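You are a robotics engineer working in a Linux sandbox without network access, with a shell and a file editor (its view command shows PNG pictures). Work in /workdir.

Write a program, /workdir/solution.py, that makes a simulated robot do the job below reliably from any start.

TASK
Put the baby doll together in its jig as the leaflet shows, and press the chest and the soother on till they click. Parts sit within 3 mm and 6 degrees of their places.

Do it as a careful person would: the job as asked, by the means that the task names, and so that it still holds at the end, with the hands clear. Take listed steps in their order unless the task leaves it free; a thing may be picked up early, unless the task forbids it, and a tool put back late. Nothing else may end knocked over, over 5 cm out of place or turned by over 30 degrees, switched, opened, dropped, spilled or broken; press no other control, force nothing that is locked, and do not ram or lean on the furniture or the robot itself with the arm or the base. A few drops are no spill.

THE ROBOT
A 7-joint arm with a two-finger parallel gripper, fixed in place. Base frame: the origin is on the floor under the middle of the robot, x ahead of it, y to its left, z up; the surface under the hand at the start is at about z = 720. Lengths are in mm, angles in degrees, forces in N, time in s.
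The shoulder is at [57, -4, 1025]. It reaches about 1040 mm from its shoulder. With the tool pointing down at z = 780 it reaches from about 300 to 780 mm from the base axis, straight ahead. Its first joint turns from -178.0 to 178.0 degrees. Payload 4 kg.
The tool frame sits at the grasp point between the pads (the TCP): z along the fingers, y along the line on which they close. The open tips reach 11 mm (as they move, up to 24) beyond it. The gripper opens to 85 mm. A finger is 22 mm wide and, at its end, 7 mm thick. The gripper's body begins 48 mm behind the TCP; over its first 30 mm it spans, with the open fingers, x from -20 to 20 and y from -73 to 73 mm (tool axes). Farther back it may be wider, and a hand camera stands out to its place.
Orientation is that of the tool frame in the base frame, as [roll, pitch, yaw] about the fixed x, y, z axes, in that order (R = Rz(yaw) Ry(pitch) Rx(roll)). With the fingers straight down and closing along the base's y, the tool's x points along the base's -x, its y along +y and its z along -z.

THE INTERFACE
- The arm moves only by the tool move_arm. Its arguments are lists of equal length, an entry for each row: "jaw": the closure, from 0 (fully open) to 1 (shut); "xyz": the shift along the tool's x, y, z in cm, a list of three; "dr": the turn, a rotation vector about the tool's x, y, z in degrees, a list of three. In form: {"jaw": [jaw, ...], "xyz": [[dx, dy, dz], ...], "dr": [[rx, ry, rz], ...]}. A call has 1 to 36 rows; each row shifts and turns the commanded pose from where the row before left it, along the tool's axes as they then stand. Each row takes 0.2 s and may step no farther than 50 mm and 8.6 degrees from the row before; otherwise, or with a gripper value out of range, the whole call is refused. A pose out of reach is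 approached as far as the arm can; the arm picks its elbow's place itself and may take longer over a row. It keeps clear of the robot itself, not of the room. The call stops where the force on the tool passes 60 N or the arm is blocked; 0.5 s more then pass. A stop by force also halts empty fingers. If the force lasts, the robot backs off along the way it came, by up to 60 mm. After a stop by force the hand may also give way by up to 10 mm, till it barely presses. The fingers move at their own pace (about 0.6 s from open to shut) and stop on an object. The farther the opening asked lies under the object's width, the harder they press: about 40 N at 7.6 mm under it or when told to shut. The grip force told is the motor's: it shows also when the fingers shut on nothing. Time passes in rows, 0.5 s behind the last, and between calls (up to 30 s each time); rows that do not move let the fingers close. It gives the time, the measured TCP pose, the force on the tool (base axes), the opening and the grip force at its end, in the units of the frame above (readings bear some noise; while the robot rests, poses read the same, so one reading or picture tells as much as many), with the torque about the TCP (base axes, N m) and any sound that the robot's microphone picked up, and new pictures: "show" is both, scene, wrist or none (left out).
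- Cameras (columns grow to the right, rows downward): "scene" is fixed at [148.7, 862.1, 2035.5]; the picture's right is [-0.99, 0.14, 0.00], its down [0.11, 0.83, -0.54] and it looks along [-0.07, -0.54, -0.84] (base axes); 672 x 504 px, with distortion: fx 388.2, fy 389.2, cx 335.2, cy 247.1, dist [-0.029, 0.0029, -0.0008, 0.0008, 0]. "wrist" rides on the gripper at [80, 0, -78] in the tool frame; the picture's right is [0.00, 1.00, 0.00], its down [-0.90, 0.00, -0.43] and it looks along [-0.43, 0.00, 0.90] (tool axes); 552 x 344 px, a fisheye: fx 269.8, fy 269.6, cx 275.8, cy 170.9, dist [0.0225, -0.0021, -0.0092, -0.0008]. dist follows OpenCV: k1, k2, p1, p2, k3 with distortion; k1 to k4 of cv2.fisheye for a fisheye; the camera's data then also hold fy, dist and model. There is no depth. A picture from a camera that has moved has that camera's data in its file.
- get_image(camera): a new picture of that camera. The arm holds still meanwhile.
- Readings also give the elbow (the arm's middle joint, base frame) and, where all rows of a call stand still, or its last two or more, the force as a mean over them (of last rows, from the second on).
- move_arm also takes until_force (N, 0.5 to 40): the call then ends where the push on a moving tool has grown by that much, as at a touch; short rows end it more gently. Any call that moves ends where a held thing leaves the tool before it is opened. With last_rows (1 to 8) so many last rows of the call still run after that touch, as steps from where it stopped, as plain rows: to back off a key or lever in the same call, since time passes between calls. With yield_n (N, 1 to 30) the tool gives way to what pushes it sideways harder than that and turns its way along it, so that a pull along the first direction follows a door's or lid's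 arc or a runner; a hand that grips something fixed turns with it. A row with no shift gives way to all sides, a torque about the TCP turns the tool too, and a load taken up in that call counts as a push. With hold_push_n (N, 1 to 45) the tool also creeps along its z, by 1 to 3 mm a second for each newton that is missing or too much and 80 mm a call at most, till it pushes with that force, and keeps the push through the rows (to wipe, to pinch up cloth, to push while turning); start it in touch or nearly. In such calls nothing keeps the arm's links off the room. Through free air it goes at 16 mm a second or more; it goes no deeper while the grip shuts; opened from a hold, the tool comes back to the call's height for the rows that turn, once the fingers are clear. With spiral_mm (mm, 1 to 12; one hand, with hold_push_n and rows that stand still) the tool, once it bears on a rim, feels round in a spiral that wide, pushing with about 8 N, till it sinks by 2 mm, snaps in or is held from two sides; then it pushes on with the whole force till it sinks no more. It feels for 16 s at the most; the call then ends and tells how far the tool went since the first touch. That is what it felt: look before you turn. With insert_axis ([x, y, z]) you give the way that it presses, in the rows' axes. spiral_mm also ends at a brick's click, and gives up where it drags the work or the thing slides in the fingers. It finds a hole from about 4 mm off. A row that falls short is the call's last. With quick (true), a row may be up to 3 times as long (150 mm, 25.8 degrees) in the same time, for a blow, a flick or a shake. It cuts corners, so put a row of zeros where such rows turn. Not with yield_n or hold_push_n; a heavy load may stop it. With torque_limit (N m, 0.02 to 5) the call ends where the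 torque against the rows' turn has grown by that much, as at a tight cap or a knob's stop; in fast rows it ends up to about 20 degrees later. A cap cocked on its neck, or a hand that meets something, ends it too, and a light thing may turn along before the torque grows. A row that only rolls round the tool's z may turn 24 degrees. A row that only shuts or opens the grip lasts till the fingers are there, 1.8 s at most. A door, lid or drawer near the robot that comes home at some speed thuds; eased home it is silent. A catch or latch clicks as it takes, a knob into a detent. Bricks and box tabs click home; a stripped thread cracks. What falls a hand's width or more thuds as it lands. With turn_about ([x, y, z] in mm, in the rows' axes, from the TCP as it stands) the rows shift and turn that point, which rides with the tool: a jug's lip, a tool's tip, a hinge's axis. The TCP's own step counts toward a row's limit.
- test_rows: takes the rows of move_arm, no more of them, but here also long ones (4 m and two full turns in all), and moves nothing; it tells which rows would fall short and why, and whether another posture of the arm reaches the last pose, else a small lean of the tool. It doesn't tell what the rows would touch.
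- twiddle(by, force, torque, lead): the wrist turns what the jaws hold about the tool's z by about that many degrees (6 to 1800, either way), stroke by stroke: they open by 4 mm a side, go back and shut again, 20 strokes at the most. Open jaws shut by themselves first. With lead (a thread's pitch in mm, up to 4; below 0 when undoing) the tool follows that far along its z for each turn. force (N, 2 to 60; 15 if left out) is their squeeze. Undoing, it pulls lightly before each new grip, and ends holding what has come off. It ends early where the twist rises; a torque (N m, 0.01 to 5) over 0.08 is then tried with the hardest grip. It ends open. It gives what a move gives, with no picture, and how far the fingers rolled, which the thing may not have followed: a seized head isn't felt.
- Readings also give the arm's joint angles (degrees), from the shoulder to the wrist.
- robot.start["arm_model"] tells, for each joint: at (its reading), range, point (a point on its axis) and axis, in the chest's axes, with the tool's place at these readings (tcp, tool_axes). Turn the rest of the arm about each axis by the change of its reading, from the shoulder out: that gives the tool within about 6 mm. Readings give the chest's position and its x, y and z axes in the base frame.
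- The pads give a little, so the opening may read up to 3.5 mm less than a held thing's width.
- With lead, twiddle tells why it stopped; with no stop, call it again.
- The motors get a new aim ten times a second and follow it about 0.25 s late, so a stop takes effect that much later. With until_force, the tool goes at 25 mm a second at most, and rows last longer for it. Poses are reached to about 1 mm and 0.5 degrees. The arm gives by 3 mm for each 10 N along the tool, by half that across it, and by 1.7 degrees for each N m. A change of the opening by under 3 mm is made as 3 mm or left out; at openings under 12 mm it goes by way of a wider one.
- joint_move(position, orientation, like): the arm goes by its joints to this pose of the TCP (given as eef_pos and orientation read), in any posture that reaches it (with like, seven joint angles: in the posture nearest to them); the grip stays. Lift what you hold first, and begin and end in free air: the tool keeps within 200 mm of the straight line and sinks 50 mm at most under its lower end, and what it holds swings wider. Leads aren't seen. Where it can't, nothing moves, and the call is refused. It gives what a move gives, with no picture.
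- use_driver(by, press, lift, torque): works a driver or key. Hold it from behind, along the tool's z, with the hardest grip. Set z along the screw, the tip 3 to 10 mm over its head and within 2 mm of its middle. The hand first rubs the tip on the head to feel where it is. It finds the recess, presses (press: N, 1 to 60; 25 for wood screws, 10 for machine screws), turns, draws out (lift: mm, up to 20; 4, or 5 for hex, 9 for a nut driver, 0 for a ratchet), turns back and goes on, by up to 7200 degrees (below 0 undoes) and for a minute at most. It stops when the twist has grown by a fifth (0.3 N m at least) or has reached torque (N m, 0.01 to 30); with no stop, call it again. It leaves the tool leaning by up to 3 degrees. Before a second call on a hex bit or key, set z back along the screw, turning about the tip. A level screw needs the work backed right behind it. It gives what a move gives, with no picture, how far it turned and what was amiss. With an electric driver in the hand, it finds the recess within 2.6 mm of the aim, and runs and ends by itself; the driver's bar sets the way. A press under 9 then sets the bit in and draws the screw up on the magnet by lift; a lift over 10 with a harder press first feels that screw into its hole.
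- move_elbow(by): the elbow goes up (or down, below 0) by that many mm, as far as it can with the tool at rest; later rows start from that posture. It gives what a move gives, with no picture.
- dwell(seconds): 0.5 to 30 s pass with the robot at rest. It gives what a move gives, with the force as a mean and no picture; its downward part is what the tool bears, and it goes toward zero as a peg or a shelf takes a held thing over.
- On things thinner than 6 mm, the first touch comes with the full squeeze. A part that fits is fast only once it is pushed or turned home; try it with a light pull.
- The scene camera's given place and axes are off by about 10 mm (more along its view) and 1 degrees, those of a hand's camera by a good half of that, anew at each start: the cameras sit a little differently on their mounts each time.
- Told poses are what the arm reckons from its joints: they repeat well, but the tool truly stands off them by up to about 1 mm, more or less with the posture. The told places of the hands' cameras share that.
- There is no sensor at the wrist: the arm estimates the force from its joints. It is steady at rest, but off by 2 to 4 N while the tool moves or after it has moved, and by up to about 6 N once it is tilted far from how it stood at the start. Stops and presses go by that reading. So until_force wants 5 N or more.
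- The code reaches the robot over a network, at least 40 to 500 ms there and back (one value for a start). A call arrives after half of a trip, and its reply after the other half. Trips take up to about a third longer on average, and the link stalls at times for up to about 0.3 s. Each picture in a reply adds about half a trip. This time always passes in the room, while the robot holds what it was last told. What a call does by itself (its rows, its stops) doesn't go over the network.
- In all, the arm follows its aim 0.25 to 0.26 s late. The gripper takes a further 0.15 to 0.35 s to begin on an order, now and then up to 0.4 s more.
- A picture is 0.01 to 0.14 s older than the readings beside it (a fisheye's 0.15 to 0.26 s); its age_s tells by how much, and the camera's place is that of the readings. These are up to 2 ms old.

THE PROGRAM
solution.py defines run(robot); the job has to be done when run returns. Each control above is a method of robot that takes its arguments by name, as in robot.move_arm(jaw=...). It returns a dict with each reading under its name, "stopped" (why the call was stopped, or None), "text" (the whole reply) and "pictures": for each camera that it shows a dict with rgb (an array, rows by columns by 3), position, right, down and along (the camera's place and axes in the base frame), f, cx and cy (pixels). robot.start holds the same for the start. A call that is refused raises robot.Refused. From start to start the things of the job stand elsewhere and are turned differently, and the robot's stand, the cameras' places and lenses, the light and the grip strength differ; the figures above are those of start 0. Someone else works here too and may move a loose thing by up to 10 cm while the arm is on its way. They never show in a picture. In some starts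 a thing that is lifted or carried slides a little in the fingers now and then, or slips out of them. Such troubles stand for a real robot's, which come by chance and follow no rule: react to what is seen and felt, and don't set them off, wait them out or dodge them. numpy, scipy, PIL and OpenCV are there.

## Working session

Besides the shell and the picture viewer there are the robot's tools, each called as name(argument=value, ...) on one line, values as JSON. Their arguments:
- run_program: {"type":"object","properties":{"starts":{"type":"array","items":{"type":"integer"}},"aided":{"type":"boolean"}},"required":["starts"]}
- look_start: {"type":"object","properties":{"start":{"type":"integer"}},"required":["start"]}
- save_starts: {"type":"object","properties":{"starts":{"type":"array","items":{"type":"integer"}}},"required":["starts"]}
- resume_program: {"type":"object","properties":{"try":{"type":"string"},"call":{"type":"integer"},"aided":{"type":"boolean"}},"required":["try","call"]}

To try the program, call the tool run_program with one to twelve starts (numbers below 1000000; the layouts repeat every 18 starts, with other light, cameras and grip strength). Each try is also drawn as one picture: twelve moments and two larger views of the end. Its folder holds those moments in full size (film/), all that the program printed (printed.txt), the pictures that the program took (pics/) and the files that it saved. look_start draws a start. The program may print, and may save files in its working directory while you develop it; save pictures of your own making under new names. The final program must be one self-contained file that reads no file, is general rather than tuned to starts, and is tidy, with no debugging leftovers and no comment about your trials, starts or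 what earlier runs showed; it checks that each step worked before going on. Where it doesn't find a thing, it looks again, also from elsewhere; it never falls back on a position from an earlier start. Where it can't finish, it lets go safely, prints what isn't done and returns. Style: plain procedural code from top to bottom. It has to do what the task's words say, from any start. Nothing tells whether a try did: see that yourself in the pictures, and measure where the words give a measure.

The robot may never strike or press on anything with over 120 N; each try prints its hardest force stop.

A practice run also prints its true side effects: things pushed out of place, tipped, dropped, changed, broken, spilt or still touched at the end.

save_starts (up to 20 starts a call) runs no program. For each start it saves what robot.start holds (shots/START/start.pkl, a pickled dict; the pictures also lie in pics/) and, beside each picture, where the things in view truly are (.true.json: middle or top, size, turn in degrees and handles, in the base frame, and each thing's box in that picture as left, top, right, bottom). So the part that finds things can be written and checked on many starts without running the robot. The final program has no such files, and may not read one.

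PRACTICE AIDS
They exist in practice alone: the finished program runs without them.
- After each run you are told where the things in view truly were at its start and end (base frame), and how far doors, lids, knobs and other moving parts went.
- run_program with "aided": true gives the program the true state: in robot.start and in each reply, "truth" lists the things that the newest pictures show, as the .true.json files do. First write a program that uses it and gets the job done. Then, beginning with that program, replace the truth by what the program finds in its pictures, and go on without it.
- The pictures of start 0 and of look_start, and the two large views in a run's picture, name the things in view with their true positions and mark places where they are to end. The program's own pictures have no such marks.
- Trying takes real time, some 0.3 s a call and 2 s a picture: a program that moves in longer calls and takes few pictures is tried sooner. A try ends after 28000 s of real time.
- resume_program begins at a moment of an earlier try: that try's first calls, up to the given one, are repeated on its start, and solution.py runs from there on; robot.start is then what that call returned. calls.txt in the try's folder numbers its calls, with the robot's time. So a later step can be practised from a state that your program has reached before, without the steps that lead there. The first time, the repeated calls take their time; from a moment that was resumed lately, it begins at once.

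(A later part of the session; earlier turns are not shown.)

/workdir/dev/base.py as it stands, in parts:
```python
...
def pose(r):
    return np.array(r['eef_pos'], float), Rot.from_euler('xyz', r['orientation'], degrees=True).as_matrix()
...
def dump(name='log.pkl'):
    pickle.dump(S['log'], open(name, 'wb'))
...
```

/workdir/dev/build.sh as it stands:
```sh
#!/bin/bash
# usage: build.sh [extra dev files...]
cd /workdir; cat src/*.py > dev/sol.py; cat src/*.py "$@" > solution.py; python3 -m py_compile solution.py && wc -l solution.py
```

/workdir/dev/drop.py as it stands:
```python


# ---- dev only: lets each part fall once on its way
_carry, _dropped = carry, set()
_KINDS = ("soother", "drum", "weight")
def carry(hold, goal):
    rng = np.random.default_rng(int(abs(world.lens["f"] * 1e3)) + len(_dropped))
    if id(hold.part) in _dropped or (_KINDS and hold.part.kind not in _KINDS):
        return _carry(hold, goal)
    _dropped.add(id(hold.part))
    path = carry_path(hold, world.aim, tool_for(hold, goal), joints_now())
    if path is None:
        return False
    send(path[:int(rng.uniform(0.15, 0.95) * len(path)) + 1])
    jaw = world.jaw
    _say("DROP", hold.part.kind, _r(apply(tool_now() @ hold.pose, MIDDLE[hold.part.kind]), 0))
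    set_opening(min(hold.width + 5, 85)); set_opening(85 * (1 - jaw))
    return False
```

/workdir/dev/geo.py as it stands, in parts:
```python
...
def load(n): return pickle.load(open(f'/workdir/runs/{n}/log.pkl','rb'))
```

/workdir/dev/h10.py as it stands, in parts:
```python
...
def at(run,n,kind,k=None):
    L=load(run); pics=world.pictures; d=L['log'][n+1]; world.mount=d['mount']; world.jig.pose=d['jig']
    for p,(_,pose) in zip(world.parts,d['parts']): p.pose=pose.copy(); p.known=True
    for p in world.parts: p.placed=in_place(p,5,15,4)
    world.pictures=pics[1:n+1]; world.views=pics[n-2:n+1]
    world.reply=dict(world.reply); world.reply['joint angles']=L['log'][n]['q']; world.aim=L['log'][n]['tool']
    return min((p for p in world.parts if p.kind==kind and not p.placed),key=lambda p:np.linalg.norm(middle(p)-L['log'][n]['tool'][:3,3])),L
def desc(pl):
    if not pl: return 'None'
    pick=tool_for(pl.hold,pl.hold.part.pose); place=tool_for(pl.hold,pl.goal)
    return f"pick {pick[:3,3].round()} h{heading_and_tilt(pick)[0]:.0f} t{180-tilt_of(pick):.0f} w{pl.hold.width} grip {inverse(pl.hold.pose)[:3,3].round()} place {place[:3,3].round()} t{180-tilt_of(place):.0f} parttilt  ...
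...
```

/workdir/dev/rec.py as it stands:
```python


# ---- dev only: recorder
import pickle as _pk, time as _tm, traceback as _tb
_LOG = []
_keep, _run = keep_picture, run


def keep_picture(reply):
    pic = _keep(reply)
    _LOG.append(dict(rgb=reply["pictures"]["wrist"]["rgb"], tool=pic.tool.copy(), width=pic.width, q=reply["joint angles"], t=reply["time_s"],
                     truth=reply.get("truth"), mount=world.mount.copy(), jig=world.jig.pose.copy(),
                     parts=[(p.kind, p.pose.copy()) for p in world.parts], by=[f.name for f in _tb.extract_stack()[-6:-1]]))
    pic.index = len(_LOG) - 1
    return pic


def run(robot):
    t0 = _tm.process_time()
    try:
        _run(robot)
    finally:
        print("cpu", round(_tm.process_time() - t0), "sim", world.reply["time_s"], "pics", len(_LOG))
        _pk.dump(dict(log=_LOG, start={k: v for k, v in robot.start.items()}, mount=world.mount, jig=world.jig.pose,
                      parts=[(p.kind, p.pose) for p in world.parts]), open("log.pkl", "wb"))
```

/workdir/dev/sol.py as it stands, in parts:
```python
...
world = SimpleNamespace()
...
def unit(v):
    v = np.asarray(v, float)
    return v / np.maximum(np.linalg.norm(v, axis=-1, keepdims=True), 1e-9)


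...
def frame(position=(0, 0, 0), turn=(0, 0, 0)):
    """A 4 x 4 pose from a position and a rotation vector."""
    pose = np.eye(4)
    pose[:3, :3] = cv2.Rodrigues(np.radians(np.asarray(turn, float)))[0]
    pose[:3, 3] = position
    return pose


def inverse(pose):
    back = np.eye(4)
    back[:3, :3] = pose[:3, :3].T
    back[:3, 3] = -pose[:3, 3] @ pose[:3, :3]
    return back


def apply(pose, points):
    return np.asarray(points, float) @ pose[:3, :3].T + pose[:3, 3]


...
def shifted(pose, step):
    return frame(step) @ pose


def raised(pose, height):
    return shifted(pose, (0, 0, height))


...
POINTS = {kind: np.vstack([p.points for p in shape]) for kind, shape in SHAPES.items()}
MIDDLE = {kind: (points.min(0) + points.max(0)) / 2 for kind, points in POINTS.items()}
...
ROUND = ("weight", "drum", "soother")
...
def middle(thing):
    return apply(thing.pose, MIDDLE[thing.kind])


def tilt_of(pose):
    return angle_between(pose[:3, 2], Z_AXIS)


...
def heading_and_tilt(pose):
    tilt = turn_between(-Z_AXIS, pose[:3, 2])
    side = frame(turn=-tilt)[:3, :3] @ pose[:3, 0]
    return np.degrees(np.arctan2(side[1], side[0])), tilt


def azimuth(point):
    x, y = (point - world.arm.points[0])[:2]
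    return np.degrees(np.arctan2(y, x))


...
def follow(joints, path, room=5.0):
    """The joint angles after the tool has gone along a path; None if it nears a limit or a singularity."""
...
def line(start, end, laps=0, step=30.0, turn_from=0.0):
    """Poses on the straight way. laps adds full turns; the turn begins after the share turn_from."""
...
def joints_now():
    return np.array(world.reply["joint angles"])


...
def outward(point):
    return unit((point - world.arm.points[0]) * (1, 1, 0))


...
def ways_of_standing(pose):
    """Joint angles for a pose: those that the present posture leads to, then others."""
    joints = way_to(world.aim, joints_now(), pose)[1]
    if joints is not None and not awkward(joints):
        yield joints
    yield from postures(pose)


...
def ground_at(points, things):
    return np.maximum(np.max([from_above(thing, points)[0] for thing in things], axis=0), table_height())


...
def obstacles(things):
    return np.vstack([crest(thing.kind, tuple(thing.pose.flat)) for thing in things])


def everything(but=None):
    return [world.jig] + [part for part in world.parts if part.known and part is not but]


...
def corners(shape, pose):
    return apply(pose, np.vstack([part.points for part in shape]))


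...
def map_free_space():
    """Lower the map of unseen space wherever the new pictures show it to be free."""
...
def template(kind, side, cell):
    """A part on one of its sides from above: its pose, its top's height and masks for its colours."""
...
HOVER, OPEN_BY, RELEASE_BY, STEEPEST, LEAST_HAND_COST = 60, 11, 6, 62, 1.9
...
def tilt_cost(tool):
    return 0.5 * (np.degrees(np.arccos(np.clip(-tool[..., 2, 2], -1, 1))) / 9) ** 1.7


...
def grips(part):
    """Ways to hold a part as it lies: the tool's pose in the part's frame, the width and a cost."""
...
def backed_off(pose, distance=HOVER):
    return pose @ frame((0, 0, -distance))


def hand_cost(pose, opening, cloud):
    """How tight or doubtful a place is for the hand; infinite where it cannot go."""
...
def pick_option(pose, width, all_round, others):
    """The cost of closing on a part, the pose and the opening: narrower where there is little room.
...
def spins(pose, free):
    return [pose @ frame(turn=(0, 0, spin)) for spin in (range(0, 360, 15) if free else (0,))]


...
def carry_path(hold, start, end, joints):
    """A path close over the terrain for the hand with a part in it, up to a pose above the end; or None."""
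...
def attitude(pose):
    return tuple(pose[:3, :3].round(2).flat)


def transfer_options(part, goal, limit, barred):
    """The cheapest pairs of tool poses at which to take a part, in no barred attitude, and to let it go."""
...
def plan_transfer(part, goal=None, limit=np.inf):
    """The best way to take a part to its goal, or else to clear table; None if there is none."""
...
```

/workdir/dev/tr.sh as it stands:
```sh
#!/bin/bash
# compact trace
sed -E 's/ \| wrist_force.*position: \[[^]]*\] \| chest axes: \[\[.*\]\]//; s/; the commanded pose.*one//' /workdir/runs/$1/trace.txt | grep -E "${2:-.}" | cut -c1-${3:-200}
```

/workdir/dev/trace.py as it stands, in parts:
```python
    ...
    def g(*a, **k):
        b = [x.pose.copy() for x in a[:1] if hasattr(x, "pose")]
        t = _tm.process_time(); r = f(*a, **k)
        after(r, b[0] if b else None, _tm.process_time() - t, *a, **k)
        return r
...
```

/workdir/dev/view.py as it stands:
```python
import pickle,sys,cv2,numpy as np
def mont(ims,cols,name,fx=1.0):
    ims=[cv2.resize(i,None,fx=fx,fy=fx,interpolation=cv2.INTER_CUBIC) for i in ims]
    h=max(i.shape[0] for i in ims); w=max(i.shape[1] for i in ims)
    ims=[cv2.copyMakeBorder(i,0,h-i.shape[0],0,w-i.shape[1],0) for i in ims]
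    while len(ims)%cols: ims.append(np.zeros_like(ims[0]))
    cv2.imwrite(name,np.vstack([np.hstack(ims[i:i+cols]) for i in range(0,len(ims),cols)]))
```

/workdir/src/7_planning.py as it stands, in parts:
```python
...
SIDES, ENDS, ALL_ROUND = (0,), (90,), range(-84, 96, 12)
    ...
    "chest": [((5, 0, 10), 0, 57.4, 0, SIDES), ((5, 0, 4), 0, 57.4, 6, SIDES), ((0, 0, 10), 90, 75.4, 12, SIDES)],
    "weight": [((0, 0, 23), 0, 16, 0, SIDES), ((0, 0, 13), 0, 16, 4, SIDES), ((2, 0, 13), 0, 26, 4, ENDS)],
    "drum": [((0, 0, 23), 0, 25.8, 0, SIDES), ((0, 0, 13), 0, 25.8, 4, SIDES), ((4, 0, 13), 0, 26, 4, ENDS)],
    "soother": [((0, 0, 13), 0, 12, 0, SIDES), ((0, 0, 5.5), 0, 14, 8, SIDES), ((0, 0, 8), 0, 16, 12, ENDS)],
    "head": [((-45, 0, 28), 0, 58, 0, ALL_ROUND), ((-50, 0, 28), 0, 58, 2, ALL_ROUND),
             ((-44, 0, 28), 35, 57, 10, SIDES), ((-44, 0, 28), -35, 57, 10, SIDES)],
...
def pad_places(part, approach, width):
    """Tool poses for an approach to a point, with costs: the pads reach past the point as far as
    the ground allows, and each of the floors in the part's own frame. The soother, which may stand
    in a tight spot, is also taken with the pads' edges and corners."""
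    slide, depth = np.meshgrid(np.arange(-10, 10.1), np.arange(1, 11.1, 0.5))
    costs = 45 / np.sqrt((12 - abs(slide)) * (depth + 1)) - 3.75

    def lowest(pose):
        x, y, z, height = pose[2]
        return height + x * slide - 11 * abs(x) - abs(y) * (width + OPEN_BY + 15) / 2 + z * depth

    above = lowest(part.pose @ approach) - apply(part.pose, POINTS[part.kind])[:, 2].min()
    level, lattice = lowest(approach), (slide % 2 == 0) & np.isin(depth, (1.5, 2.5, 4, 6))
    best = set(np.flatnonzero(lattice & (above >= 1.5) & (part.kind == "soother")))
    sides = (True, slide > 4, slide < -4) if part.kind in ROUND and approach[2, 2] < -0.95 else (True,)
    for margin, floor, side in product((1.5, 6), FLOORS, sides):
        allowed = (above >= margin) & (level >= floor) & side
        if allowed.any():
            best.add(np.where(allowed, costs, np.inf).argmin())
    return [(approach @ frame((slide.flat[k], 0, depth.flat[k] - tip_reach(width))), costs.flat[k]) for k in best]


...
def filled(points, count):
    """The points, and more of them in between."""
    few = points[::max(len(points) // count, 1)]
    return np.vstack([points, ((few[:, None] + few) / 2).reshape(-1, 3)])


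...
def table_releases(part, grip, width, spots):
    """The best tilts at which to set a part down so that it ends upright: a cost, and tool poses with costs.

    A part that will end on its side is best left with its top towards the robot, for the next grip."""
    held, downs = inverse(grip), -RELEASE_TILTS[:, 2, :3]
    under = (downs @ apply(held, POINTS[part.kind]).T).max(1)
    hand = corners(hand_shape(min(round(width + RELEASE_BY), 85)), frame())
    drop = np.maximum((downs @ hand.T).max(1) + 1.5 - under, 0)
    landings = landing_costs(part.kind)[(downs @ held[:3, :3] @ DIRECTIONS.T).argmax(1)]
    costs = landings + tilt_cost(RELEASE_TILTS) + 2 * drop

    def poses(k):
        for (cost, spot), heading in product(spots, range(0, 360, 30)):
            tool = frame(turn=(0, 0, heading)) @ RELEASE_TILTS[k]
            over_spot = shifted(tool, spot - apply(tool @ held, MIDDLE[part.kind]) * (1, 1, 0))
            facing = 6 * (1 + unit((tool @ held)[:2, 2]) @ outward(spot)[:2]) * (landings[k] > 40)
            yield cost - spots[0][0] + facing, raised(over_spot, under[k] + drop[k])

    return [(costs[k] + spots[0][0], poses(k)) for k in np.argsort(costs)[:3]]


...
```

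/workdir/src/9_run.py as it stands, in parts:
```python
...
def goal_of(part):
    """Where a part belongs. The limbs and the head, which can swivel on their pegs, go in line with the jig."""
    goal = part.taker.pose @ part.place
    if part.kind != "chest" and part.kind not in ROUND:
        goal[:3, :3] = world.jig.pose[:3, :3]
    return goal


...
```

View /workdir/v.png

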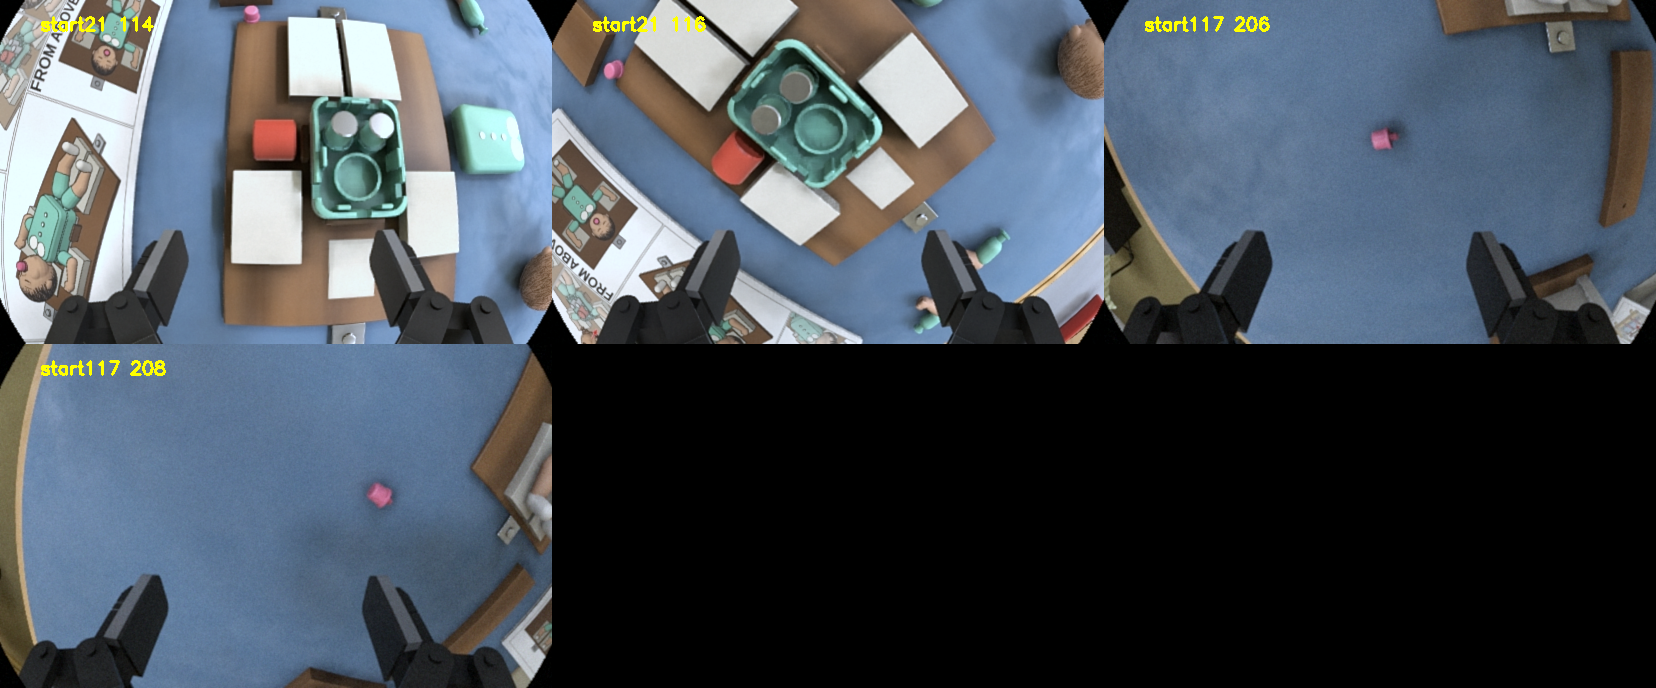

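```bash
cd /workdir/dev; cat lg.py; cat > h12.py <<'E'
from h10 import *
p,L=at('021_start117',208,'soother')
print(p.pose.round(2), tilt_of(p.pose), unit(p.pose[:2,2])@outward(middle(p))[:2])
goal=goal_of(p); print(goal.round(2))
for view in world.views: view.clear=None
map_free_space()
p.pose = p.pose @ frame(turn=(0, 0, np.degrees(np.arctan2(p.pose[2, 1], p.pose[2, 0]))))
all_round, others = obstacles(everything()), obstacles(everything(but=p))
rows=[]
for grip,width,cost in grips(p):
    pick=p.pose@grip; place=goal@grip
    if 180-tilt_of(place)>STEEPEST: continue
    pc=pick_option(pick,width,all_round,others)[0]
    pl=min(hand_cost(g@grip,width+RELEASE_BY,others) for g in spins(goal,True))
    rows.append((cost+tilt_cost(place),pc,pl,180-tilt_of(pick),180-tilt_of(place),width,*grip[:3,3]))
np.set_printoptions(suppress=True,linewidth=200)
rows=np.array(sorted(rows)); print(len(rows)); print(rows[np.isfinite(rows[:,1])][:30].round(1)); print(rows[np.isfinite(rows[:,2])][:30].round(1))
print(desc(plan_transfer(p,goal,200)))
E
python3 h12.py
```

```text
import pickle,numpy as np,cv2,glob
from types import SimpleNamespace as NS
import sol
from sol import *
from view import mont
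def load(n,upto=None):
    L=pickle.load(open(f'/workdir/runs/{n}/log.pkl','rb'))
    begin(NS(start=L['start'])); world.pictures=[]
    for d in L['log'][:upto]:
        world.pictures.append(NS(image=d['rgb']*world.gains,tool=d['tool'],width=d['width'],clear=None,hand=None,d=d))
    world.mount=L['mount']; world.jig.pose=L['jig']
    return L
def bgr(p): return np.clip(p.image,0,255).astype(np.uint8)[:,:,::-1].copy()
if __name__=='__main__':
    import sys
    L=load(sys.argv[1]); a,b=(int(sys.argv[2]),int(sys.argv[3])) if len(sys.argv)>2 else (0,12)
    ims=[]
    for i,p in list(enumerate(world.pictures))[a:b]:
        im=bgr(p); cv2.putText(im,str(i),(40,30),0,0.8,(0,255,255),2); ims.append(im)
        print(i,p.tool[:3,3].round(),np.round(heading_and_tilt(p.tool)[0]),heading_and_tilt(p.tool)[1].round(),np.round(p.d['q']).astype(int),p.d['t'])
    mont(ims,3,'/workdir/v.png',1.0)
[[-1.0000e-01  0.0000e+00 -1.0000e+00  5.2809e+02]
 [ 0.0000e+00  1.0000e+00  0.0000e+00 -9.0430e+01]
 [ 1.0000e+00  0.0000e+00 -1.0000e-01  7.2729e+02]
 [ 0.0000e+00  0.0000e+00  0.0000e+00  1.0000e+00]] 95.69446506739975 -0.9821503191703556
[[ 1.0000e-02  1.0000e+00 -1.0000e-02  6.5790e+02]
 [-1.0000e+00  1.0000e-02  0.0000e+00  1.4955e+02]
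 [ 0.0000e+00  1.0000e-02  1.0000e+00  7.7811e+02]
 [ 0.0000e+00  0.0000e+00  0.0000e+00  1.0000e+00]]
106
[[23.8  4.3  4.2 59.7 35.8 12.  18.   0.  22.4]
 [23.9  2.1  6.2 47.7 47.8 12.  20.7  0.  20.9]
 [23.9  5.8  6.2 47.7 47.8 12.  20.7 -0.  20.9]
 [24.   4.3  2.8 59.7 35.8 12.  18.3  0.  24.6]
 [24.   2.1  inf 35.7 59.8 12.  21.9  0.  17.5]
 [24.   5.9  inf 35.7 59.8 12.  21.9 -0.  17.5]
 [24.9  2.1  3.  47.7 47.8 12.  20.9  0.  23.7]
 [24.9  5.8  3.  47.7 47.8 12.  20.9 -0.  23.7]
 [25.3  2.1  4.7 47.7 47.8 12.  21.5  0.  21.6]
 [25.3  2.1  inf 47.7 47.8 12.  20.2  0.  17.7]
 [25.3  5.8  4.7 47.7 47.8 12.  21.5 -0.  21.6]
 [25.3  5.9  inf 47.7 47.8 12.  20.2 -0.  17.7]
 [25.6  2.1  inf 35.7 59.8 12.  22.7  0.  19.2]
 [25.6  5.8  7.1 35.7 59.8 12.  22.7 -0.  19.2]
 [26.   4.3  4.2 59.7 35.8 12.  18.8  0.  21.8]
 [26.   5.5  2.3 59.7 35.8 12.  19.2  0.  25.9]
 [26.   2.1  inf 35.7 59.8 12.  22.8  0.  16.9]
 [26.   5.9  inf 35.7 59.8 12.  22.8 -0.  16.9]
 [27.5  2.1  3.5 47.7 47.8 12.  22.2  0.  22.2]
 [27.5  2.1  9.4 47.7 47.8 12.  21.7  0.  19.1]
 [27.5  5.8  3.5 47.7 47.8 12.  22.2 -0.  22.2]
 [27.5  5.8  9.4 47.7 47.8 12.  21.7 -0.  19.1]
 [28.2  4.3  2.8 59.7 35.8 12.  20.   0.  23.5]
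 [28.2  5.5  2.2 59.7 35.8 12.  19.8  0.  26.7]
 [28.2  2.1  inf 35.7 59.8 12.  22.5  0.  14.4]
 [28.2  2.1  inf 35.7 59.8 12.  23.7  0.  17.4]
 [28.2  5.9  inf 35.7 59.8 12.  23.7 -0.  17.4]
 [28.2  5.9  inf 35.7 59.8 12.  22.5 -0.  14.4]
 [30.3  2.1  4.7 47.7 47.8 12.  22.8  0.  20.1]
 [30.3  5.8  4.7 47.7 47.8 12.  22.8 -0.  20.1]]
[[23.8  4.3  4.2 59.7 35.8 12.  18.   0.  22.4]
 [23.8  inf  4.2 59.7 35.8 12.  18.  -0.  22.4]
 [23.9  2.1  6.2 47.7 47.8 12.  20.7  0.  20.9]
 [23.9  5.8  6.2 47.7 47.8 12.  20.7 -0.  20.9]
 [24.   4.3  2.8 59.7 35.8 12.  18.3  0.  24.6]
 [24.   inf  2.8 59.7 35.8 12.  18.3 -0.  24.6]
 [24.9  2.1  3.  47.7 47.8 12.  20.9  0.  23.7]
 [24.9  5.8  3.  47.7 47.8 12.  20.9 -0.  23.7]
 [25.3  2.1  4.7 47.7 47.8 12.  21.5  0.  21.6]
 [25.3  5.8  4.7 47.7 47.8 12.  21.5 -0.  21.6]
 [25.6  5.8  7.1 35.7 59.8 12.  22.7 -0.  19.2]
 [26.   4.3  4.2 59.7 35.8 12.  18.8  0.  21.8]
 [26.   5.5  2.3 59.7 35.8 12.  19.2  0.  25.9]
 [26.   inf  2.3 59.7 35.8 12.  19.2 -0.  25.9]
 [26.   inf  4.2 59.7 35.8 12.  18.8 -0.  21.8]
 [27.5  2.1  3.5 47.7 47.8 12.  22.2  0.  22.2]
 [27.5  2.1  9.4 47.7 47.8 12.  21.7  0.  19.1]
 [27.5  5.8  3.5 47.7 47.8 12.  22.2 -0.  22.2]
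 [27.5  5.8  9.4 47.7 47.8 12.  21.7 -0.  19.1]
 [28.2  4.3  2.8 59.7 35.8 12.  20.   0.  23.5]
 [28.2  5.5  2.2 59.7 35.8 12.  19.8  0.  26.7]
 [28.2  inf  2.2 59.7 35.8 12.  19.8 -0.  26.7]
 [28.2  inf  2.8 59.7 35.8 12.  20.  -0.  23.5]
 [30.3  2.1  4.7 47.7 47.8 12.  22.8  0.  20.1]
 [30.3  5.8  4.7 47.7 47.8 12.  22.8 -0.  20.1]
 [30.9  5.5  2.3 59.7 35.8 12.  20.8  0.  24.7]
 [30.9  inf  2.3 59.7 35.8 12.  20.8 -0.  24.7]
 [33.4  2.1  3.5 47.7 47.8 12.  23.6  0.  20.8]
 [33.4  5.8  3.5 47.7 47.8 12.  23.6 -0.  20.8]
 [33.6  4.2  5.8 59.7 35.8 14.  18.2  0.  20.3]]
None
```

```bash
cd /workdir/dev; cat > h13.py <<'E'
from h10 import *
np.set_printoptions(suppress=True,linewidth=200)
p,L=at('021_start117',208,'soother')
goal=goal_of(p)
for view in world.views: view.clear=None
map_free_space()
p.pose = p.pose @ frame(turn=(0, 0, np.degrees(np.arctan2(p.pose[2, 1], p.pose[2, 0]))))
print(world.arm.limits, joints_now())
barred=set()
for r in range(4):
    options=transfer_options(p,goal,200,barred); seen=set()
    for c,pick,place,grip,width,opening in options:
        hold = SimpleNamespace(part=p, pose=inverse(grip), width=width); res=[]
        for joints in ways_of_standing(backed_off(pick)):
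            at_pick = follow(joints, line(backed_off(pick), pick))
            res.append((joints.round().tolist(), at_pick is not None, at_pick is not None and carry_path(hold,pick,place,at_pick) is not None))
        if attitude(pick) not in seen: print(r,round(c,1),'pick',round(heading_and_tilt(pick)[0]),heading_and_tilt(pick)[1].round(),'place',round(heading_and_tilt(place)[0]),heading_and_tilt(place)[1].round(),res)
        seen.add(attitude(pick)); barred.add(attitude(pick))
E
python3 h13.py
```

```text
[[-175.  175.]
 [-126.  126.]
 [-175.  175.]
 [   2.  145.]
 [-175.  175.]
 [-117.  117.]
 [-175.  175.]] [-26.8  35.4 -10.9 108.   10.3  37.7 129.8]
0 31.0 pick 0 [ -0. -48.   0.] place -89 [48.  0. -0.] []
0 32.0 pick 0 [ -0. -60.   0.] place -74 [34.  9. -0.] []
0 34.8 pick 180 [ -0. -48.   0.] place 91 [48.  0. -0.] []
0 39.5 pick 180 [ -0. -36.   0.] place 91 [60.  0. -0.] []
```

```bash
cd /workdir/dev; nproc; cat > h14.py <<'E'
from h10 import *
from multiprocessing import Pool
def job(a):
    run,n,x,y,face=a
    p,L=at(run,n,'soother'); goal=goal_of(p)
    map_free_space(); world.unseen[:]=np.minimum(world.unseen,0)
    az=azimuth(np.array((x,y,0.)))
    p.pose=frame((x,y,720),(0,0,az+face))@template('soother',(0,98,0),1.5)[0]
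    pl=plan_transfer(p,goal,60)
    return pl is not None
if __name__=='__main__':
    faces=range(0,360,30)
    with Pool(4) as P:
        for x,y in ((440,0),(515,-100),(480,250),(560,-250),(640,-200),(640,350),(760,-100)):
            r=P.map(job,[('021_start117',208,x,y,f) for f in faces])
            print(x,y,' '.join(f"{f}:{'Y' if k else '-'}" for f,k in zip(faces,r)),flush=True)
E
OMP_NUM_THREADS=1 OPENBLAS_NUM_THREADS=1 python3 h14.py
```

```text
2
440 0 0:Y 30:Y 60:Y 90:Y 120:Y 150:- 180:- 210:- 240:Y 270:Y 300:Y 330:Y
515 -100 0:- 30:Y 60:Y 90:Y 120:Y 150:Y 180:- 210:Y 240:Y 270:Y 300:Y 330:Y
480 250 0:- 30:Y 60:Y 90:Y 120:Y 150:Y 180:- 210:Y 240:Y 270:Y 300:Y 330:Y
560 -250 0:- 30:- 60:Y 90:Y 120:Y 150:Y 180:Y 210:Y 240:Y 270:Y 300:Y 330:-
640 -200 0:- 30:- 60:- 90:Y 120:Y 150:Y 180:Y 210:Y 240:Y 270:Y 300:- 330:-
640 350 0:- 30:- 60:- 90:Y 120:Y 150:Y 180:Y 210:Y 240:Y 270:Y 300:- 330:-
760 -100 0:- 30:- 60:- 90:- 120:Y 150:Y 180:Y 210:Y 240:Y 270:- 300:- 330:-
```

```bash
cd /workdir; python3 - <<'E'
p='src/7_planning.py'
s=open(p).read()
old="""            facing = 6 * (1 + unit((tool @ held)[:2, 2]) @ outward(spot)[:2]) * (landings[k] > 40)
"""
new="""            facing = 12 * abs(0.5 + unit((tool @ held)[:2, 2]) @ outward(spot)[:2]) * (landings[k] > 40)
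"""
assert old in s
s=s.replace(old,new)
s=s.replace("is best left with its top towards the robot, for the next grip.","is best left with its top half towards the robot, for the next grip.")
open(p,'w').write(s)
E
dev/build.sh dev/rec.py dev/trace.py dev/drop.py; cd dev; cat > h15.py <<'E'
from h10 import *
import sys
from multiprocessing import Pool
def setup(kind):
    load('021_start117'); world.pictures=[]; world.views=[]; world.unseen[:]=0
    world.reply=dict(world.reply); 
    for p in world.parts: p.known=False
    for p in world.parts:
        if p.kind==kind and (kind!='weight' or p is world.parts[2]): return p
        p.pose=goal_of(p); p.known=p.placed=True
def rest(p,x,y,yaw,side):
    """lowest pose without penetration, tilt chosen to minimise centre height"""
    best=None; things=everything(but=p)
    for t in (range(-30,31,6) if side else (0,)):
        pose=frame((0,0,0),(0,0,yaw))@frame(turn=(0,side+t,0))@frame(-MIDDLE[p.kind])
        pose=shifted(pose,apply(world.jig.pose,(x,y,0)))
        pts=apply(pose,filled(POINTS[p.kind],25))
        lift=(ground_at(pts,things)-pts[:,2]).max()
        if best is None or lift<best[0]: best=lift,raised(pose,lift)
    return best
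def job(a):
    kind,seed=a
    rng=np.random.default_rng(seed); p=setup(kind); p.known=True
    x,y,yaw=rng.uniform(-70,110),rng.uniform(-60,60),rng.uniform(0,360)
    if kind!='soother' and seed%3==0: x,y=rng.uniform(-30,30),rng.uniform(-22,22)
    side=98 if kind=='soother' else 90
    h,pose=rest(p,x,y,yaw,side)
    for k in range(25):
        s=3 if k<15 else 1.2
        c=x+rng.normal()*s,y+rng.normal()*s,yaw+rng.normal()*4*s
        r=rest(p,*c,side)
        if r[0]<h-0.05: (h,pose),(x,y,yaw)=r,c
    p.pose=pose; t=time.time(); pl=plan_transfer(p)
    return f"{kind} {seed} at {x:.0f} {y:.0f} yaw {yaw:.0f} h {h:.1f} tilt {tilt_of(pose):.0f} {time.time()-t:.0f}s", desc(pl), pose
if __name__=='__main__':
    with Pool(2) as P:
        for kind in sys.argv[2:]:
            r=P.map(job,[(kind,s) for s in range(int(sys.argv[1]))])
            print(kind,'none',sum(x[1]=='None' for x in r),'of',len(r))
            for x in r:
                if x[1]=='None': print('  ',x[0])
            pickle.dump(r,open(f'/tmp/cov_{kind}.pkl','wb'))
E
time OMP_NUM_THREADS=1 OPENBLAS_NUM_THREADS=1 python3 h15.py 40 weight drum soother
```

```text
2063 solution.py
weight none 12 of 40
   weight 11 at -54 6 yaw 199 h 14.1 tilt 90 0s
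   weight 12 at -20 -3 yaw 73 h 30.7 tilt 108 0s
   weight 15 at -17 10 yaw 166 h 30.1 tilt 60 0s
   weight 19 at 7 49 yaw 106 h 12.6 tilt 90 0s
   weight 20 at -20 -22 yaw 11 h 25.6 tilt 66 0s
   weight 23 at 53 12 yaw 40 h 23.4 tilt 90 0s
   weight 27 at -15 10 yaw 34 h 30.1 tilt 120 0s
   weight 33 at -7 7 yaw 308 h 30.4 tilt 114 0s
   weight 35 at -17 -11 yaw 340 h 30.1 tilt 60 0s
   weight 36 at -12 8 yaw 336 h 30.7 tilt 108 0s
   weight 38 at -2 -44 yaw 287 h 19.4 tilt 120 0s
   weight 39 at -5 0 yaw 75 h 30.7 tilt 72 0s
drum none 15 of 40
   drum 7 at 32 48 yaw 244 h 17.5 tilt 90 0s
   drum 8 at 9 54 yaw 168 h 17.5 tilt 90 0s
   drum 12 at -21 -4 yaw 47 h 35.6 tilt 96 0s
   drum 15 at -11 9 yaw 147 h 34.8 tilt 72 0s
   drum 16 at 56 -7 yaw 42 h 28.4 tilt 90 0s
   drum 19 at 10 46 yaw 94 h 17.5 tilt 90 0s
   drum 20 at -16 -11 yaw 27 h 34.8 tilt 72 0s
   drum 24 at -7 7 yaw 169 h 34.8 tilt 72 0s
   drum 26 at 25 -33 yaw 17 h 31.2 tilt 96 0s
   drum 27 at -14 13 yaw 69 h 35.4 tilt 102 0s
   drum 30 at -5 9 yaw 0 h 35.4 tilt 102 0s
   drum 33 at -15 4 yaw 327 h 36.1 tilt 90 0s
   drum 35 at -14 -10 yaw 368 h 34.8 tilt 72 0s
   drum 36 at -15 11 yaw 341 h 34.7 tilt 114 0s
   drum 39 at -12 3 yaw 49 h 36.1 tilt 90 0s
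soother none 21 of 40
   soother 0 at 40 -35 yaw 46 h 18.3 tilt 92 1s
   soother 3 at -47 -27 yaw 307 h 11.3 tilt 98 1s
   soother 8 at 3 53 yaw 165 h 11.3 tilt 98 1s
   soother 9 at 86 -5 yaw 199 h 22.2 tilt 98 1s
   soother 12 at -42 47 yaw 37 h 25.2 tilt 98 1s
   soother 13 at 87 50 yaw 301 h 11.3 tilt 98 1s
   soother 14 at 78 -1 yaw 257 h 21.4 tilt 92 1s
   soother 16 at 50 -0 yaw 65 h 40.9 tilt 68 1s
   soother 18 at 5 42 yaw 114 h 11.3 tilt 98 1s
   soother 19 at 6 51 yaw 99 h 11.3 tilt 98 1s
   soother 21 at 76 -0 yaw 273 h 21.4 tilt 98 1s
   soother 22 at 4 -47 yaw 42 h 11.3 tilt 98 1s
   soother 23 at 40 32 yaw 29 h 18.6 tilt 128 1s
   soother 25 at -46 -51 yaw 67 h 25.2 tilt 98 1s
   soother 26 at 22 -42 yaw 61 h 11.3 tilt 98 1s
   soother 27 at 55 -39 yaw 49 h 22.2 tilt 98 1s
   soother 29 at -44 23 yaw 189 h 45.8 tilt 68 1s
   soother 30 at -36 -8 yaw 11 h 54.4 tilt 104 0s
   soother 34 at -74 45 yaw 79 h 11.3 tilt 98 1s
   soother 36 at -46 -22 yaw 327 h 45.8 tilt 68 1s
   soother 38 at 2 -42 yaw 305 h 11.3 tilt 98 1s
real	2m2.788s
user	3m30.554s
sys	0m17.231s
```

```bash
cd /workdir; python3 - <<'E'
p='src/7_planning.py'
s=open(p).read()
old=s[s.index('    "weight": [((0, 0, 23)'):s.index('    "head": [((-45')]
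new='''    "weight": [((0, 0, 23), 0, 16, 0, SIDES), ((0, 0, 13), 0, 16, 4, SIDES), ((3.5, 0, 13), 0, 15.5, 20, SIDES),
               ((4, 0, 13), 0, 26, 4, ENDS)],
    "drum": [((0, 0, 23), 0, 25.8, 0, SIDES), ((0, 0, 13), 0, 25.8, 4, SIDES), ((5.5, 0, 13), 0, 25, 20, SIDES),
             ((8, 0, 13), 0, 26, 4, ENDS)],
    "soother": [((0, 0, 13), 0, 12, 0, SIDES), ((0, 0, 5.5), 0, 14, 8, SIDES), ((3, 0, 9), 0, 12.5, 20, SIDES),
                ((0, 0, 8), 0, 16, 12, ENDS)],
'''
s=s.replace(old,new)
old='''    the ground allows, and each of the floors in the part's own frame. The soother, which may stand
    in a tight spot, is also taken with the pads' edges and corners."""'''
new='''    the ground allows, and each of the floors in the part's own frame. The soother and fallen
    cylinders, which may lie in a tight spot, are also taken with the pads' edges and corners."""'''
assert old in s
s=s.replace(old,new)
old='''    best = set(np.flatnonzero(lattice & (above >= 1.5) & (part.kind == "soother")))
'''
new='''    small = part.kind == "soother" or part.kind in ROUND and not part.level
    best = set(np.flatnonzero(lattice & (above >= 1.5) & small))
'''
assert old in s
s=s.replace(old,new)
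open(p,'w').write(s)
E
dev/build.sh dev/rec.py dev/trace.py dev/drop.py; cd dev;  time OMP_NUM_THREADS=1 OPENBLAS_NUM_THREADS=1 python3 h15.py 40 weight drum soother; python3 -c "
import pickle
for k in ('weight','drum','soother'):
    for a,b,_ in pickle.load(open(f'/tmp/cov_{k}.pkl','rb'))[:16]: print(a,'|',b)
"
```

```text
2067 solution.py
weight none 3 of 40
   weight 19 at 7 49 yaw 106 h 12.6 tilt 90 2s
   weight 27 at -15 10 yaw 34 h 30.1 tilt 120 1s
   weight 36 at -12 8 yaw 336 h 30.7 tilt 108 1s
drum none 1 of 40
   drum 24 at -7 7 yaw 169 h 34.8 tilt 72 2s
soother none 19 of 40
   soother 0 at 40 -35 yaw 46 h 18.3 tilt 92 2s
   soother 3 at -47 -27 yaw 307 h 11.3 tilt 98 2s
   soother 8 at 3 53 yaw 165 h 11.3 tilt 98 2s
   soother 9 at 86 -5 yaw 199 h 22.2 tilt 98 1s
   soother 12 at -42 47 yaw 37 h 25.2 tilt 98 1s
   soother 13 at 87 50 yaw 301 h 11.3 tilt 98 2s
   soother 14 at 78 -1 yaw 257 h 21.4 tilt 92 2s
   soother 18 at 5 42 yaw 114 h 11.3 tilt 98 2s
   soother 19 at 6 51 yaw 99 h 11.3 tilt 98 2s
   soother 21 at 76 -0 yaw 273 h 21.4 tilt 98 2s
   soother 22 at 4 -47 yaw 42 h 11.3 tilt 98 2s
   soother 23 at 40 32 yaw 29 h 18.6 tilt 128 2s
   soother 25 at -46 -51 yaw 67 h 25.2 tilt 98 2s
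   soother 26 at 22 -42 yaw 61 h 11.3 tilt 98 2s
   soother 27 at 55 -39 yaw 49 h 22.2 tilt 98 2s
   soother 29 at -44 23 yaw 189 h 45.8 tilt 68 1s
   soother 34 at -74 45 yaw 79 h 11.3 tilt 98 2s
   soother 36 at -46 -22 yaw 327 h 45.8 tilt 68 1s
   soother 38 at 2 -42 yaw 305 h 11.3 tilt 98 2s
weight 0 at -27 20 yaw 17 h 28.5 tilt 102 2s | pick [698. 126. 765.] h17 t6 w16 grip [20. -0. 30.] place [ 585. -117.  760.] t61 parttilt 38 out -0.5
weight 1 at 22 54 yaw 52 h 12.6 tilt 90 1s | pick [718.  78. 753.] h52 t6 w16 grip [20. -0. 23.] place [ 683. -142.  752.] t60 parttilt 24 out 0.3
weight 2 at -27 -22 yaw 315 h 28.3 tilt 72 4s | pick [630. 124. 772.] h46 t19 w26 grip [25.  0. 13.] place [592. 295. 754.] t36 parttilt 54 out -0.5
weight 3 at 1 -7 yaw 314 h 31.0 tilt 90 2s | pick [645.  97. 772.] h134 t42 w16 grip [21. -0.  4.] place [501. 171. 746.] t48 parttilt 180 out 0.0
weight 4 at 100 1 yaw 351 h 23.5 tilt 90 4s | pick [645.  -5. 761.] h-9 t54 w16 grip [18. -0. -1.] place [ 605. -101.  747.] t36 parttilt 180 out 0.0
weight 5 at 75 37 yaw 186 h 22.4 tilt 60 2s | pick [680.  16. 766.] h6 t24 w16 grip [13.  0. 38.] place [ 622. -113.  758.] t36 parttilt 0 out 0.0
weight 6 at -3 32 yaw 174 h 23.8 tilt 84 2s | pick [699.  94. 764.] h174 t0 w16 grip [21. -0.  5.] place [601. 261. 743.] t60 parttilt 24 out -0.1
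weight 7 at 43 52 yaw 273 h 12.6 tilt 90 2s | pick [710.  39. 756.] h-87 t54 w15.5 grip [23. -0. 23.] place [ 690. -109.  749.] t24 parttilt 12 out 0.2
weight 8 at -4 56 yaw 88 h 19.4 tilt 60 2s | pick [714. 106. 766.] h88 t12 w16 grip [19. -0. 35.] place [590. 261. 754.] t48 parttilt 0 out 0.0
weight 9 at 17 10 yaw 217 h 49.0 tilt 120 2s | pick [671.  78. 790.] h37 t12 w16 grip [16. -0. -1.] place [ 576. -118.  747.] t48 parttilt 180 out 0.0
weight 10 at 99 -52 yaw 276 h 12.6 tilt 90 6s | pick [598.  -8. 757.] h6 t6 w26 grip [24.  8. 13.] place [593. -94. 754.] t36 parttilt 54 out -0.3
weight 11 at -54 6 yaw 199 h 14.1 tilt 90 3s | pick [660. 157. 757.] h109 t30 w26 grip [23. 11. 13.] place [576. 286. 754.] t36 parttilt 126 out -0.5
weight 12 at -20 -3 yaw 73 h 30.7 tilt 108 2s | pick [652. 104. 772.] h-107 t12 w16 grip [18. -0. -2.] place [490. 208. 748.] t60 parttilt 180 out -0.0
weight 13 at 87 55 yaw 298 h 12.6 tilt 90 1s | pick [722. -12. 753.] h-62 t6 w16 grip [21. -0. 33.] place [ 685. -121.  762.] t60 parttilt 24 out 0.7
weight 14 at 80 -17 yaw 253 h 23.5 tilt 90 2s | pick [636.  -4. 764.] h-107 t42 w16 grip [20. -0. 31.] place [600. -92. 750.] t48 parttilt 0 out -0.0
weight 15 at -17 10 yaw 166 h 30.1 tilt 60 2s | pick [650. 114. 778.] h-14 t48 w16 grip [14.  0. 43.] place [604. 280. 763.] t12 parttilt 0 out -0.0
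drum 0 at -23 21 yaw 12 h 33.3 tilt 102 1s | pick [698. 119. 764.] h12 t6 w25.8 grip [15. -0. 29.] place [598. 295. 759.] t61 parttilt 38 out 1.0
drum 1 at 22 54 yaw 52 h 17.5 tilt 90 1s | pick [718.  78. 760.] h52 t6 w25.8 grip [22. -0. 23.] place [ 682. -144.  755.] t60 parttilt 24 out 0.3
drum 2 at -31 -24 yaw 322 h 39.7 tilt 66 2s | pick [640. 119. 783.] h-38 t18 w25.8 grip [19. -0. 29.] place [584. 299. 749.] t48 parttilt 0 out -0.0
drum 3 at 8 -37 yaw 333 h 35.9 tilt 60 2s | pick [636.  77. 781.] h153 t24 w25.8 grip [13.  0. 41.] place [479. 217. 761.] t36 parttilt 0 out -0.0
drum 4 at 104 -6 yaw 355 h 26.5 tilt 120 5s | pick [656. -11. 766.] h-5 t12 w25.8 grip [19. -0.  7.] place [ 609. -105.  747.] t60 parttilt 48 out -0.3
drum 5 at 73 57 yaw 176 h 17.5 tilt 90 2s | pick [706.  20. 755.] h-4 t30 w25.8 grip [18.  0. 21.] place [ 682. -144.  747.] t48 parttilt 12 out 0.3
drum 6 at -2 33 yaw 174 h 29.3 tilt 84 3s | pick [685.  95. 774.] h-6 t48 w25 grip [24.  0. 22.] place [619. 279. 748.] t24 parttilt 12 out -0.6
drum 7 at 32 48 yaw 244 h 17.5 tilt 90 7s | pick [708.  59. 765.] h154 t6 w26 grip [28. -2. 13.] place [495. 226. 759.] t38 parttilt 54 out -0.5
drum 8 at 9 54 yaw 168 h 17.5 tilt 90 3s | pick [708.  84. 766.] h-12 t30 w25 grip [29.  0. 17.] place [ 600. -147.  745.] t48 parttilt 12 out -0.3
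drum 9 at 15 7 yaw 193 h 53.1 tilt 120 2s | pick [648.  73. 779.] h13 t60 w25.8 grip [14.  0. 25.] place [496. 220. 750.] t48 parttilt 12 out -0.8
drum 10 at 102 -35 yaw 298 h 28.4 tilt 90 2s | pick [632. -27. 765.] h-62 t30 w25.8 grip [17. -0. 33.] place [ 591. -105.  753.] t60 parttilt 0 out 0.0
drum 11 at -59 7 yaw 191 h 18.7 tilt 84 6s | pick [667. 154. 766.] h101 t8 w26 grip [28.  2. 13.] place [544. 271. 760.] t36 parttilt 54 out -0.5
drum 12 at -21 -4 yaw 47 h 35.6 tilt 96 2s | pick [658. 118. 783.] h47 t12 w25 grip [28. -0. 15.] place [588. 269. 750.] t60 parttilt 24 out 0.8
drum 13 at 89 60 yaw 308 h 17.5 tilt 90 2s | pick [730. -12. 754.] h-52 t6 w25.8 grip [17. -0. 33.] place [ 686. -124.  762.] t60 parttilt 24 out 0.7
drum 14 at 80 -17 yaw 253 h 28.4 tilt 90 2s | pick [636.  -4. 765.] h-107 t42 w25.8 grip [17. -0. 30.] place [ 609. -105.  750.] t48 parttilt 0 out -0.0
drum 15 at -11 9 yaw 147 h 34.8 tilt 72 2s | pick [661. 107. 782.] h147 t36 w25 grip [23. -0. 27.] place [612. 270. 747.] t36 parttilt 0 out 0.0
soother 0 at 40 -35 yaw 46 h 18.3 tilt 92 2s | None
soother 1 at 22 54 yaw 52 h 11.3 tilt 98 3s | pick [715.  72. 754.] h-38 t10 w16 grip [23.  2.  8.] place [602. 283. 750.] t0 parttilt 90 out -0.5
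soother 2 at -37 -38 yaw 298 h 35.7 tilt 68 3s | pick [619. 131. 781.] h-62 t8 w12 grip [25. -0. 16.] place [478. 211. 743.] t60 parttilt 0 out -0.0
soother 3 at -47 -27 yaw 307 h 11.3 tilt 98 2s | None
soother 4 at 100 1 yaw 351 h 20.4 tilt 74 3s | pick [662.  -8. 766.] h-9 t14 w12 grip [24. -0. 17.] place [ 576. -110.  743.] t60 parttilt 0 out 0.0
soother 5 at 76 52 yaw 163 h 11.3 tilt 98 4s | pick [717.  14. 753.] h-17 t2 w14 grip [21. -0. -3.] place [ 694. -127.  749.] t0 parttilt 96 out -0.7
soother 6 at 28 -38 yaw 187 h 11.3 tilt 98 1s | pick [603.  63. 751.] h7 t50 w12 grip [22.  0. 22.] place [501. 209. 746.] t48 parttilt 0 out -0.0
soother 7 at 43 48 yaw 279 h 11.3 tilt 98 3s | pick [710.  47. 754.] h9 t10 w16 grip [23. -4.  8.] place [606. 280. 750.] t0 parttilt 90 out -0.5
soother 8 at 3 53 yaw 165 h 11.3 tilt 98 2s | None
soother 9 at 86 -5 yaw 199 h 22.2 tilt 98 1s | None
soother 10 at 96 -52 yaw 283 h 11.3 tilt 98 2s | pick [601.  -8. 754.] h13 t10 w16 grip [23.  6.  8.] place [ 593. -106.  750.] t0 parttilt 90 out -0.3
soother 11 at -38 6 yaw 191 h 53.4 tilt 98 2s | pick [661. 127. 796.] h101 t10 w16 grip [23. -4.  8.] place [597. 275. 750.] t0 parttilt 90 out -0.5
soother 12 at -42 47 yaw 37 h 25.2 tilt 98 1s | None
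soother 13 at 87 50 yaw 301 h 11.3 tilt 98 2s | None
soother 14 at 78 -1 yaw 257 h 21.4 tilt 92 2s | None
soother 15 at 60 51 yaw 150 h 11.3 tilt 98 4s | pick [719.  27. 754.] h-30 t2 w14 grip [21. -0. -7.] place [ 696. -131.  749.] t0 parttilt 96 out -0.7
real	3m21.541s
user	6m8.165s
sys	0m16.724s
```

```bash
cd /workdir; dev/tr.sh 021_start115 "." 210 | grep -v " fit " | head -50
```

```text
[34 p6] CAL 0.86 [657.9, 42.8, 720.1] r[0.0, -0.0, -90.0] [75.7, 0.2, -77.8]
[55 p12] CAL 0.87 [657.9, 42.8, 720.1] r[0.0, -0.0, -90.0] [75.7, 0.4, -77.8]
[55 p12] SEARCH 480 False True 13s
[77 p14] EXAM back True level at [388.0, 96.0, 732.0] tilt 0
[77 p14] PLAN back doll 0.5s cost 0 pick [388.0, 94.0, 748.0] h-72 t0 grip [2.0, 0.0, 27.8] place [658.0, 41.0, 760.0] h-90 t0 parttilt 0
[87 p15] PICK back True w 58.1 f 21.2
[101 p16]   lower [0.34, 0.62, -0.49] F [1.0, -0.1, 0.4] w 58.1
[101 p16] INSERT back True [0.39, 0.56, -0.49] ray [0.0, 0.63, -0.77]
[112 p18] EXAM back True  OFF [-0.6, -0.2, -0.1] [0.4, -0.2, -0.1]
[112 p18] DONE back
[126 p22] EXAM weight True level at [606.0, -22.0, 738.0] tilt 0
[126 p22] PLAN weight doll 2.7s cost 0 pick [606.0, -22.0, 770.0] h60 t0 grip [0.0, 0.0, 45.1] place [669.0, 28.0, 781.0] h60 t0 parttilt 0
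[143 p23] PICK weight True w 16.1 f 20.8
[145 p23] DROP weight [648.0, 11.0, 780.0]
[152 p23] FORGET weight transfer
[163 p26] SEARCH 130 True True 2s weight True t94 ERR [0.4, -0.4, 0.8] yaw  truetilt 90
[177 p29] SEARCH 130 True True 2s weight True t89 ERR [0.1, -0.1, 0.4] yaw  truetilt 90
[177 p29] EXAM weight True  at [592.0, 17.0, 733.0] tilt 89
[190 p31] EXAM weight True level at [697.0, -293.0, 733.0] tilt 0
[198 p32] TRAVEL failed
[201 p33]   ends 0 [0.31, 0.29]
[201 p33] EXAM drum True level at [794.0, -332.0, 733.0] tilt 0
[204 p33] TRAVEL failed
[210 p35] EXAM right leg True level at [472.0, -137.0, 735.0] tilt 0
[218 p37] EXAM left leg True level at [651.0, -182.0, 735.0] tilt 0
[226 p39] EXAM right arm True level at [497.0, 109.0, 729.0] tilt 0
[234 p41] EXAM left arm True level at [677.0, 247.0, 729.0] tilt 0
[241 p43] EXAM head True level at [577.0, 262.0, 749.0] tilt 0
[252 p45] EXAM chest True level at [742.0, 399.0, 728.0] tilt 0
[261 p47] EXAM soother True level at [582.0, -160.0, 728.0] tilt 0
[268 p49] REVIEWED weight
[280 p52] SEARCH 130 True True 2s weight True t89 ERR [0.0, -0.1, -0.1] yaw  truetilt 90
[280 p52] EXAM weight True  at [592.0, 17.0, 733.0] tilt 89
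[280 p52] PLAN weight aside 1.4s cost 0 pick [582.0, 27.0, 757.0] h136 t29 grip [24.0, -0.0, 27.6] place [472.0, 229.0, 748.0] h120 t60 parttilt 0
[294 p53] PICK weight True w 15.6 f 20.4
[305 p53]   lower [0.79, 0.6, -0.36] F [3.1, -1.0, 1.5] w 15.6
[317 p55] EXAM weight True level at [461.0, 250.0, 733.0] tilt 0
[317 p55] PLAN weight doll 3.8s cost 0 pick [461.0, 250.0, 765.0] h75 t0 grip [0.0, 0.0, 45.1] place [669.0, 28.0, 781.0] h75 t0 parttilt 0
[333 p56] PICK weight True w 16.1 f 20.6
[345 p57]   lower [-0.03, -0.57, 7.2] F [0.1, 1.0, -0.4] w 16.1
[351 p57]   lower [-0.44, -0.78, -0.0] F [-0.6, 0.2, 0.4] w 16.1
[351 p57] INSERT weight True [-0.25, -0.19, -0.0] ray [-0.15, -0.54, -0.83]
[362 p59] EXAM weight True  OFF [0.7, 0.3, 0.1] [-0.0, -0.1, 164.6]
[362 p59] DONE weight
[380 p63] EXAM weight True level at [698.0, -293.0, 733.0] tilt 0
[380 p63] PLAN weight doll 4.1s cost 0 pick [698.0, -293.0, 762.0] h60 t0 grip [0.0, 0.0, 41.6] place [646.0, 28.0, 778.0] h150 t0 parttilt 0
[398 p64] PICK weight True w 15.6 f 20.7
[401 p64] DROP weight [676.0, -154.0, 769.0]
[408 p64] FORGET weight transfer
[419 p67] SEARCH 130 True True 2s weight True t92 ERR [0.2, 0.2, -0.6] yaw  truetilt 90
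```

```bash
cd /workdir; grep -n -E " (19[0-9]|20[0-6])(\.[0-9])? ?s?" runs/021_start115/calls.txt | cut -c1-260 | head -30; cd dev; python3 lg.py 021_start115 28 37
```

```text
84:84 193.7 s move_arm
85:85 194.5 s move_arm
86:86 197.7 s move_arm
87:87 200.2 s move_arm
88:88 201.1 s move_arm
89:89 204.3 s move_arm
90:90 206.2 s move_arm
91:91 206.9 s move_arm
28 [594. -50. 790.] 90.0 [38.  0. -0.] [-47  69 -51  74  12  62 101] 171.9
29 [555. -40. 811.] 135.0 [-0. -0.  0.] [-30  50 -44  93  41  54 106] 176.7
30 [ 683. -308.  819.] 60.0 [-0. -0.  0.] [-33  69 -28  34  26  80  78] 182.9
31 [ 694. -270.  819.] -105.0 [ 0. -0.  0.] [-24  65  -3  38   3  76 -83] 189.7
32 [ 814. -270.  789.] -75.0 [-37. -10.   0.] [ -5  76  10  31  29  61 -80] 194.5
33 [ 736. -302.  808.] -90.0 [-12.   0.   0.] [-20  74  -1  21  12  81 -72] 201.1
34 [455. -61. 792.] -105.0 [-36.  10.   0.] [  25   48   14  104   28   52 -140] 206.9
35 [ 474. -116.  822.] -105.0 [ 0.  0. -0.] [-18  34  -3 107   3  39 -92] 210.5
36 [ 671. -117.  790.] -105.0 [-36.  10.   0.] [  11   68   15   52   22   76 -117] 214.1
```

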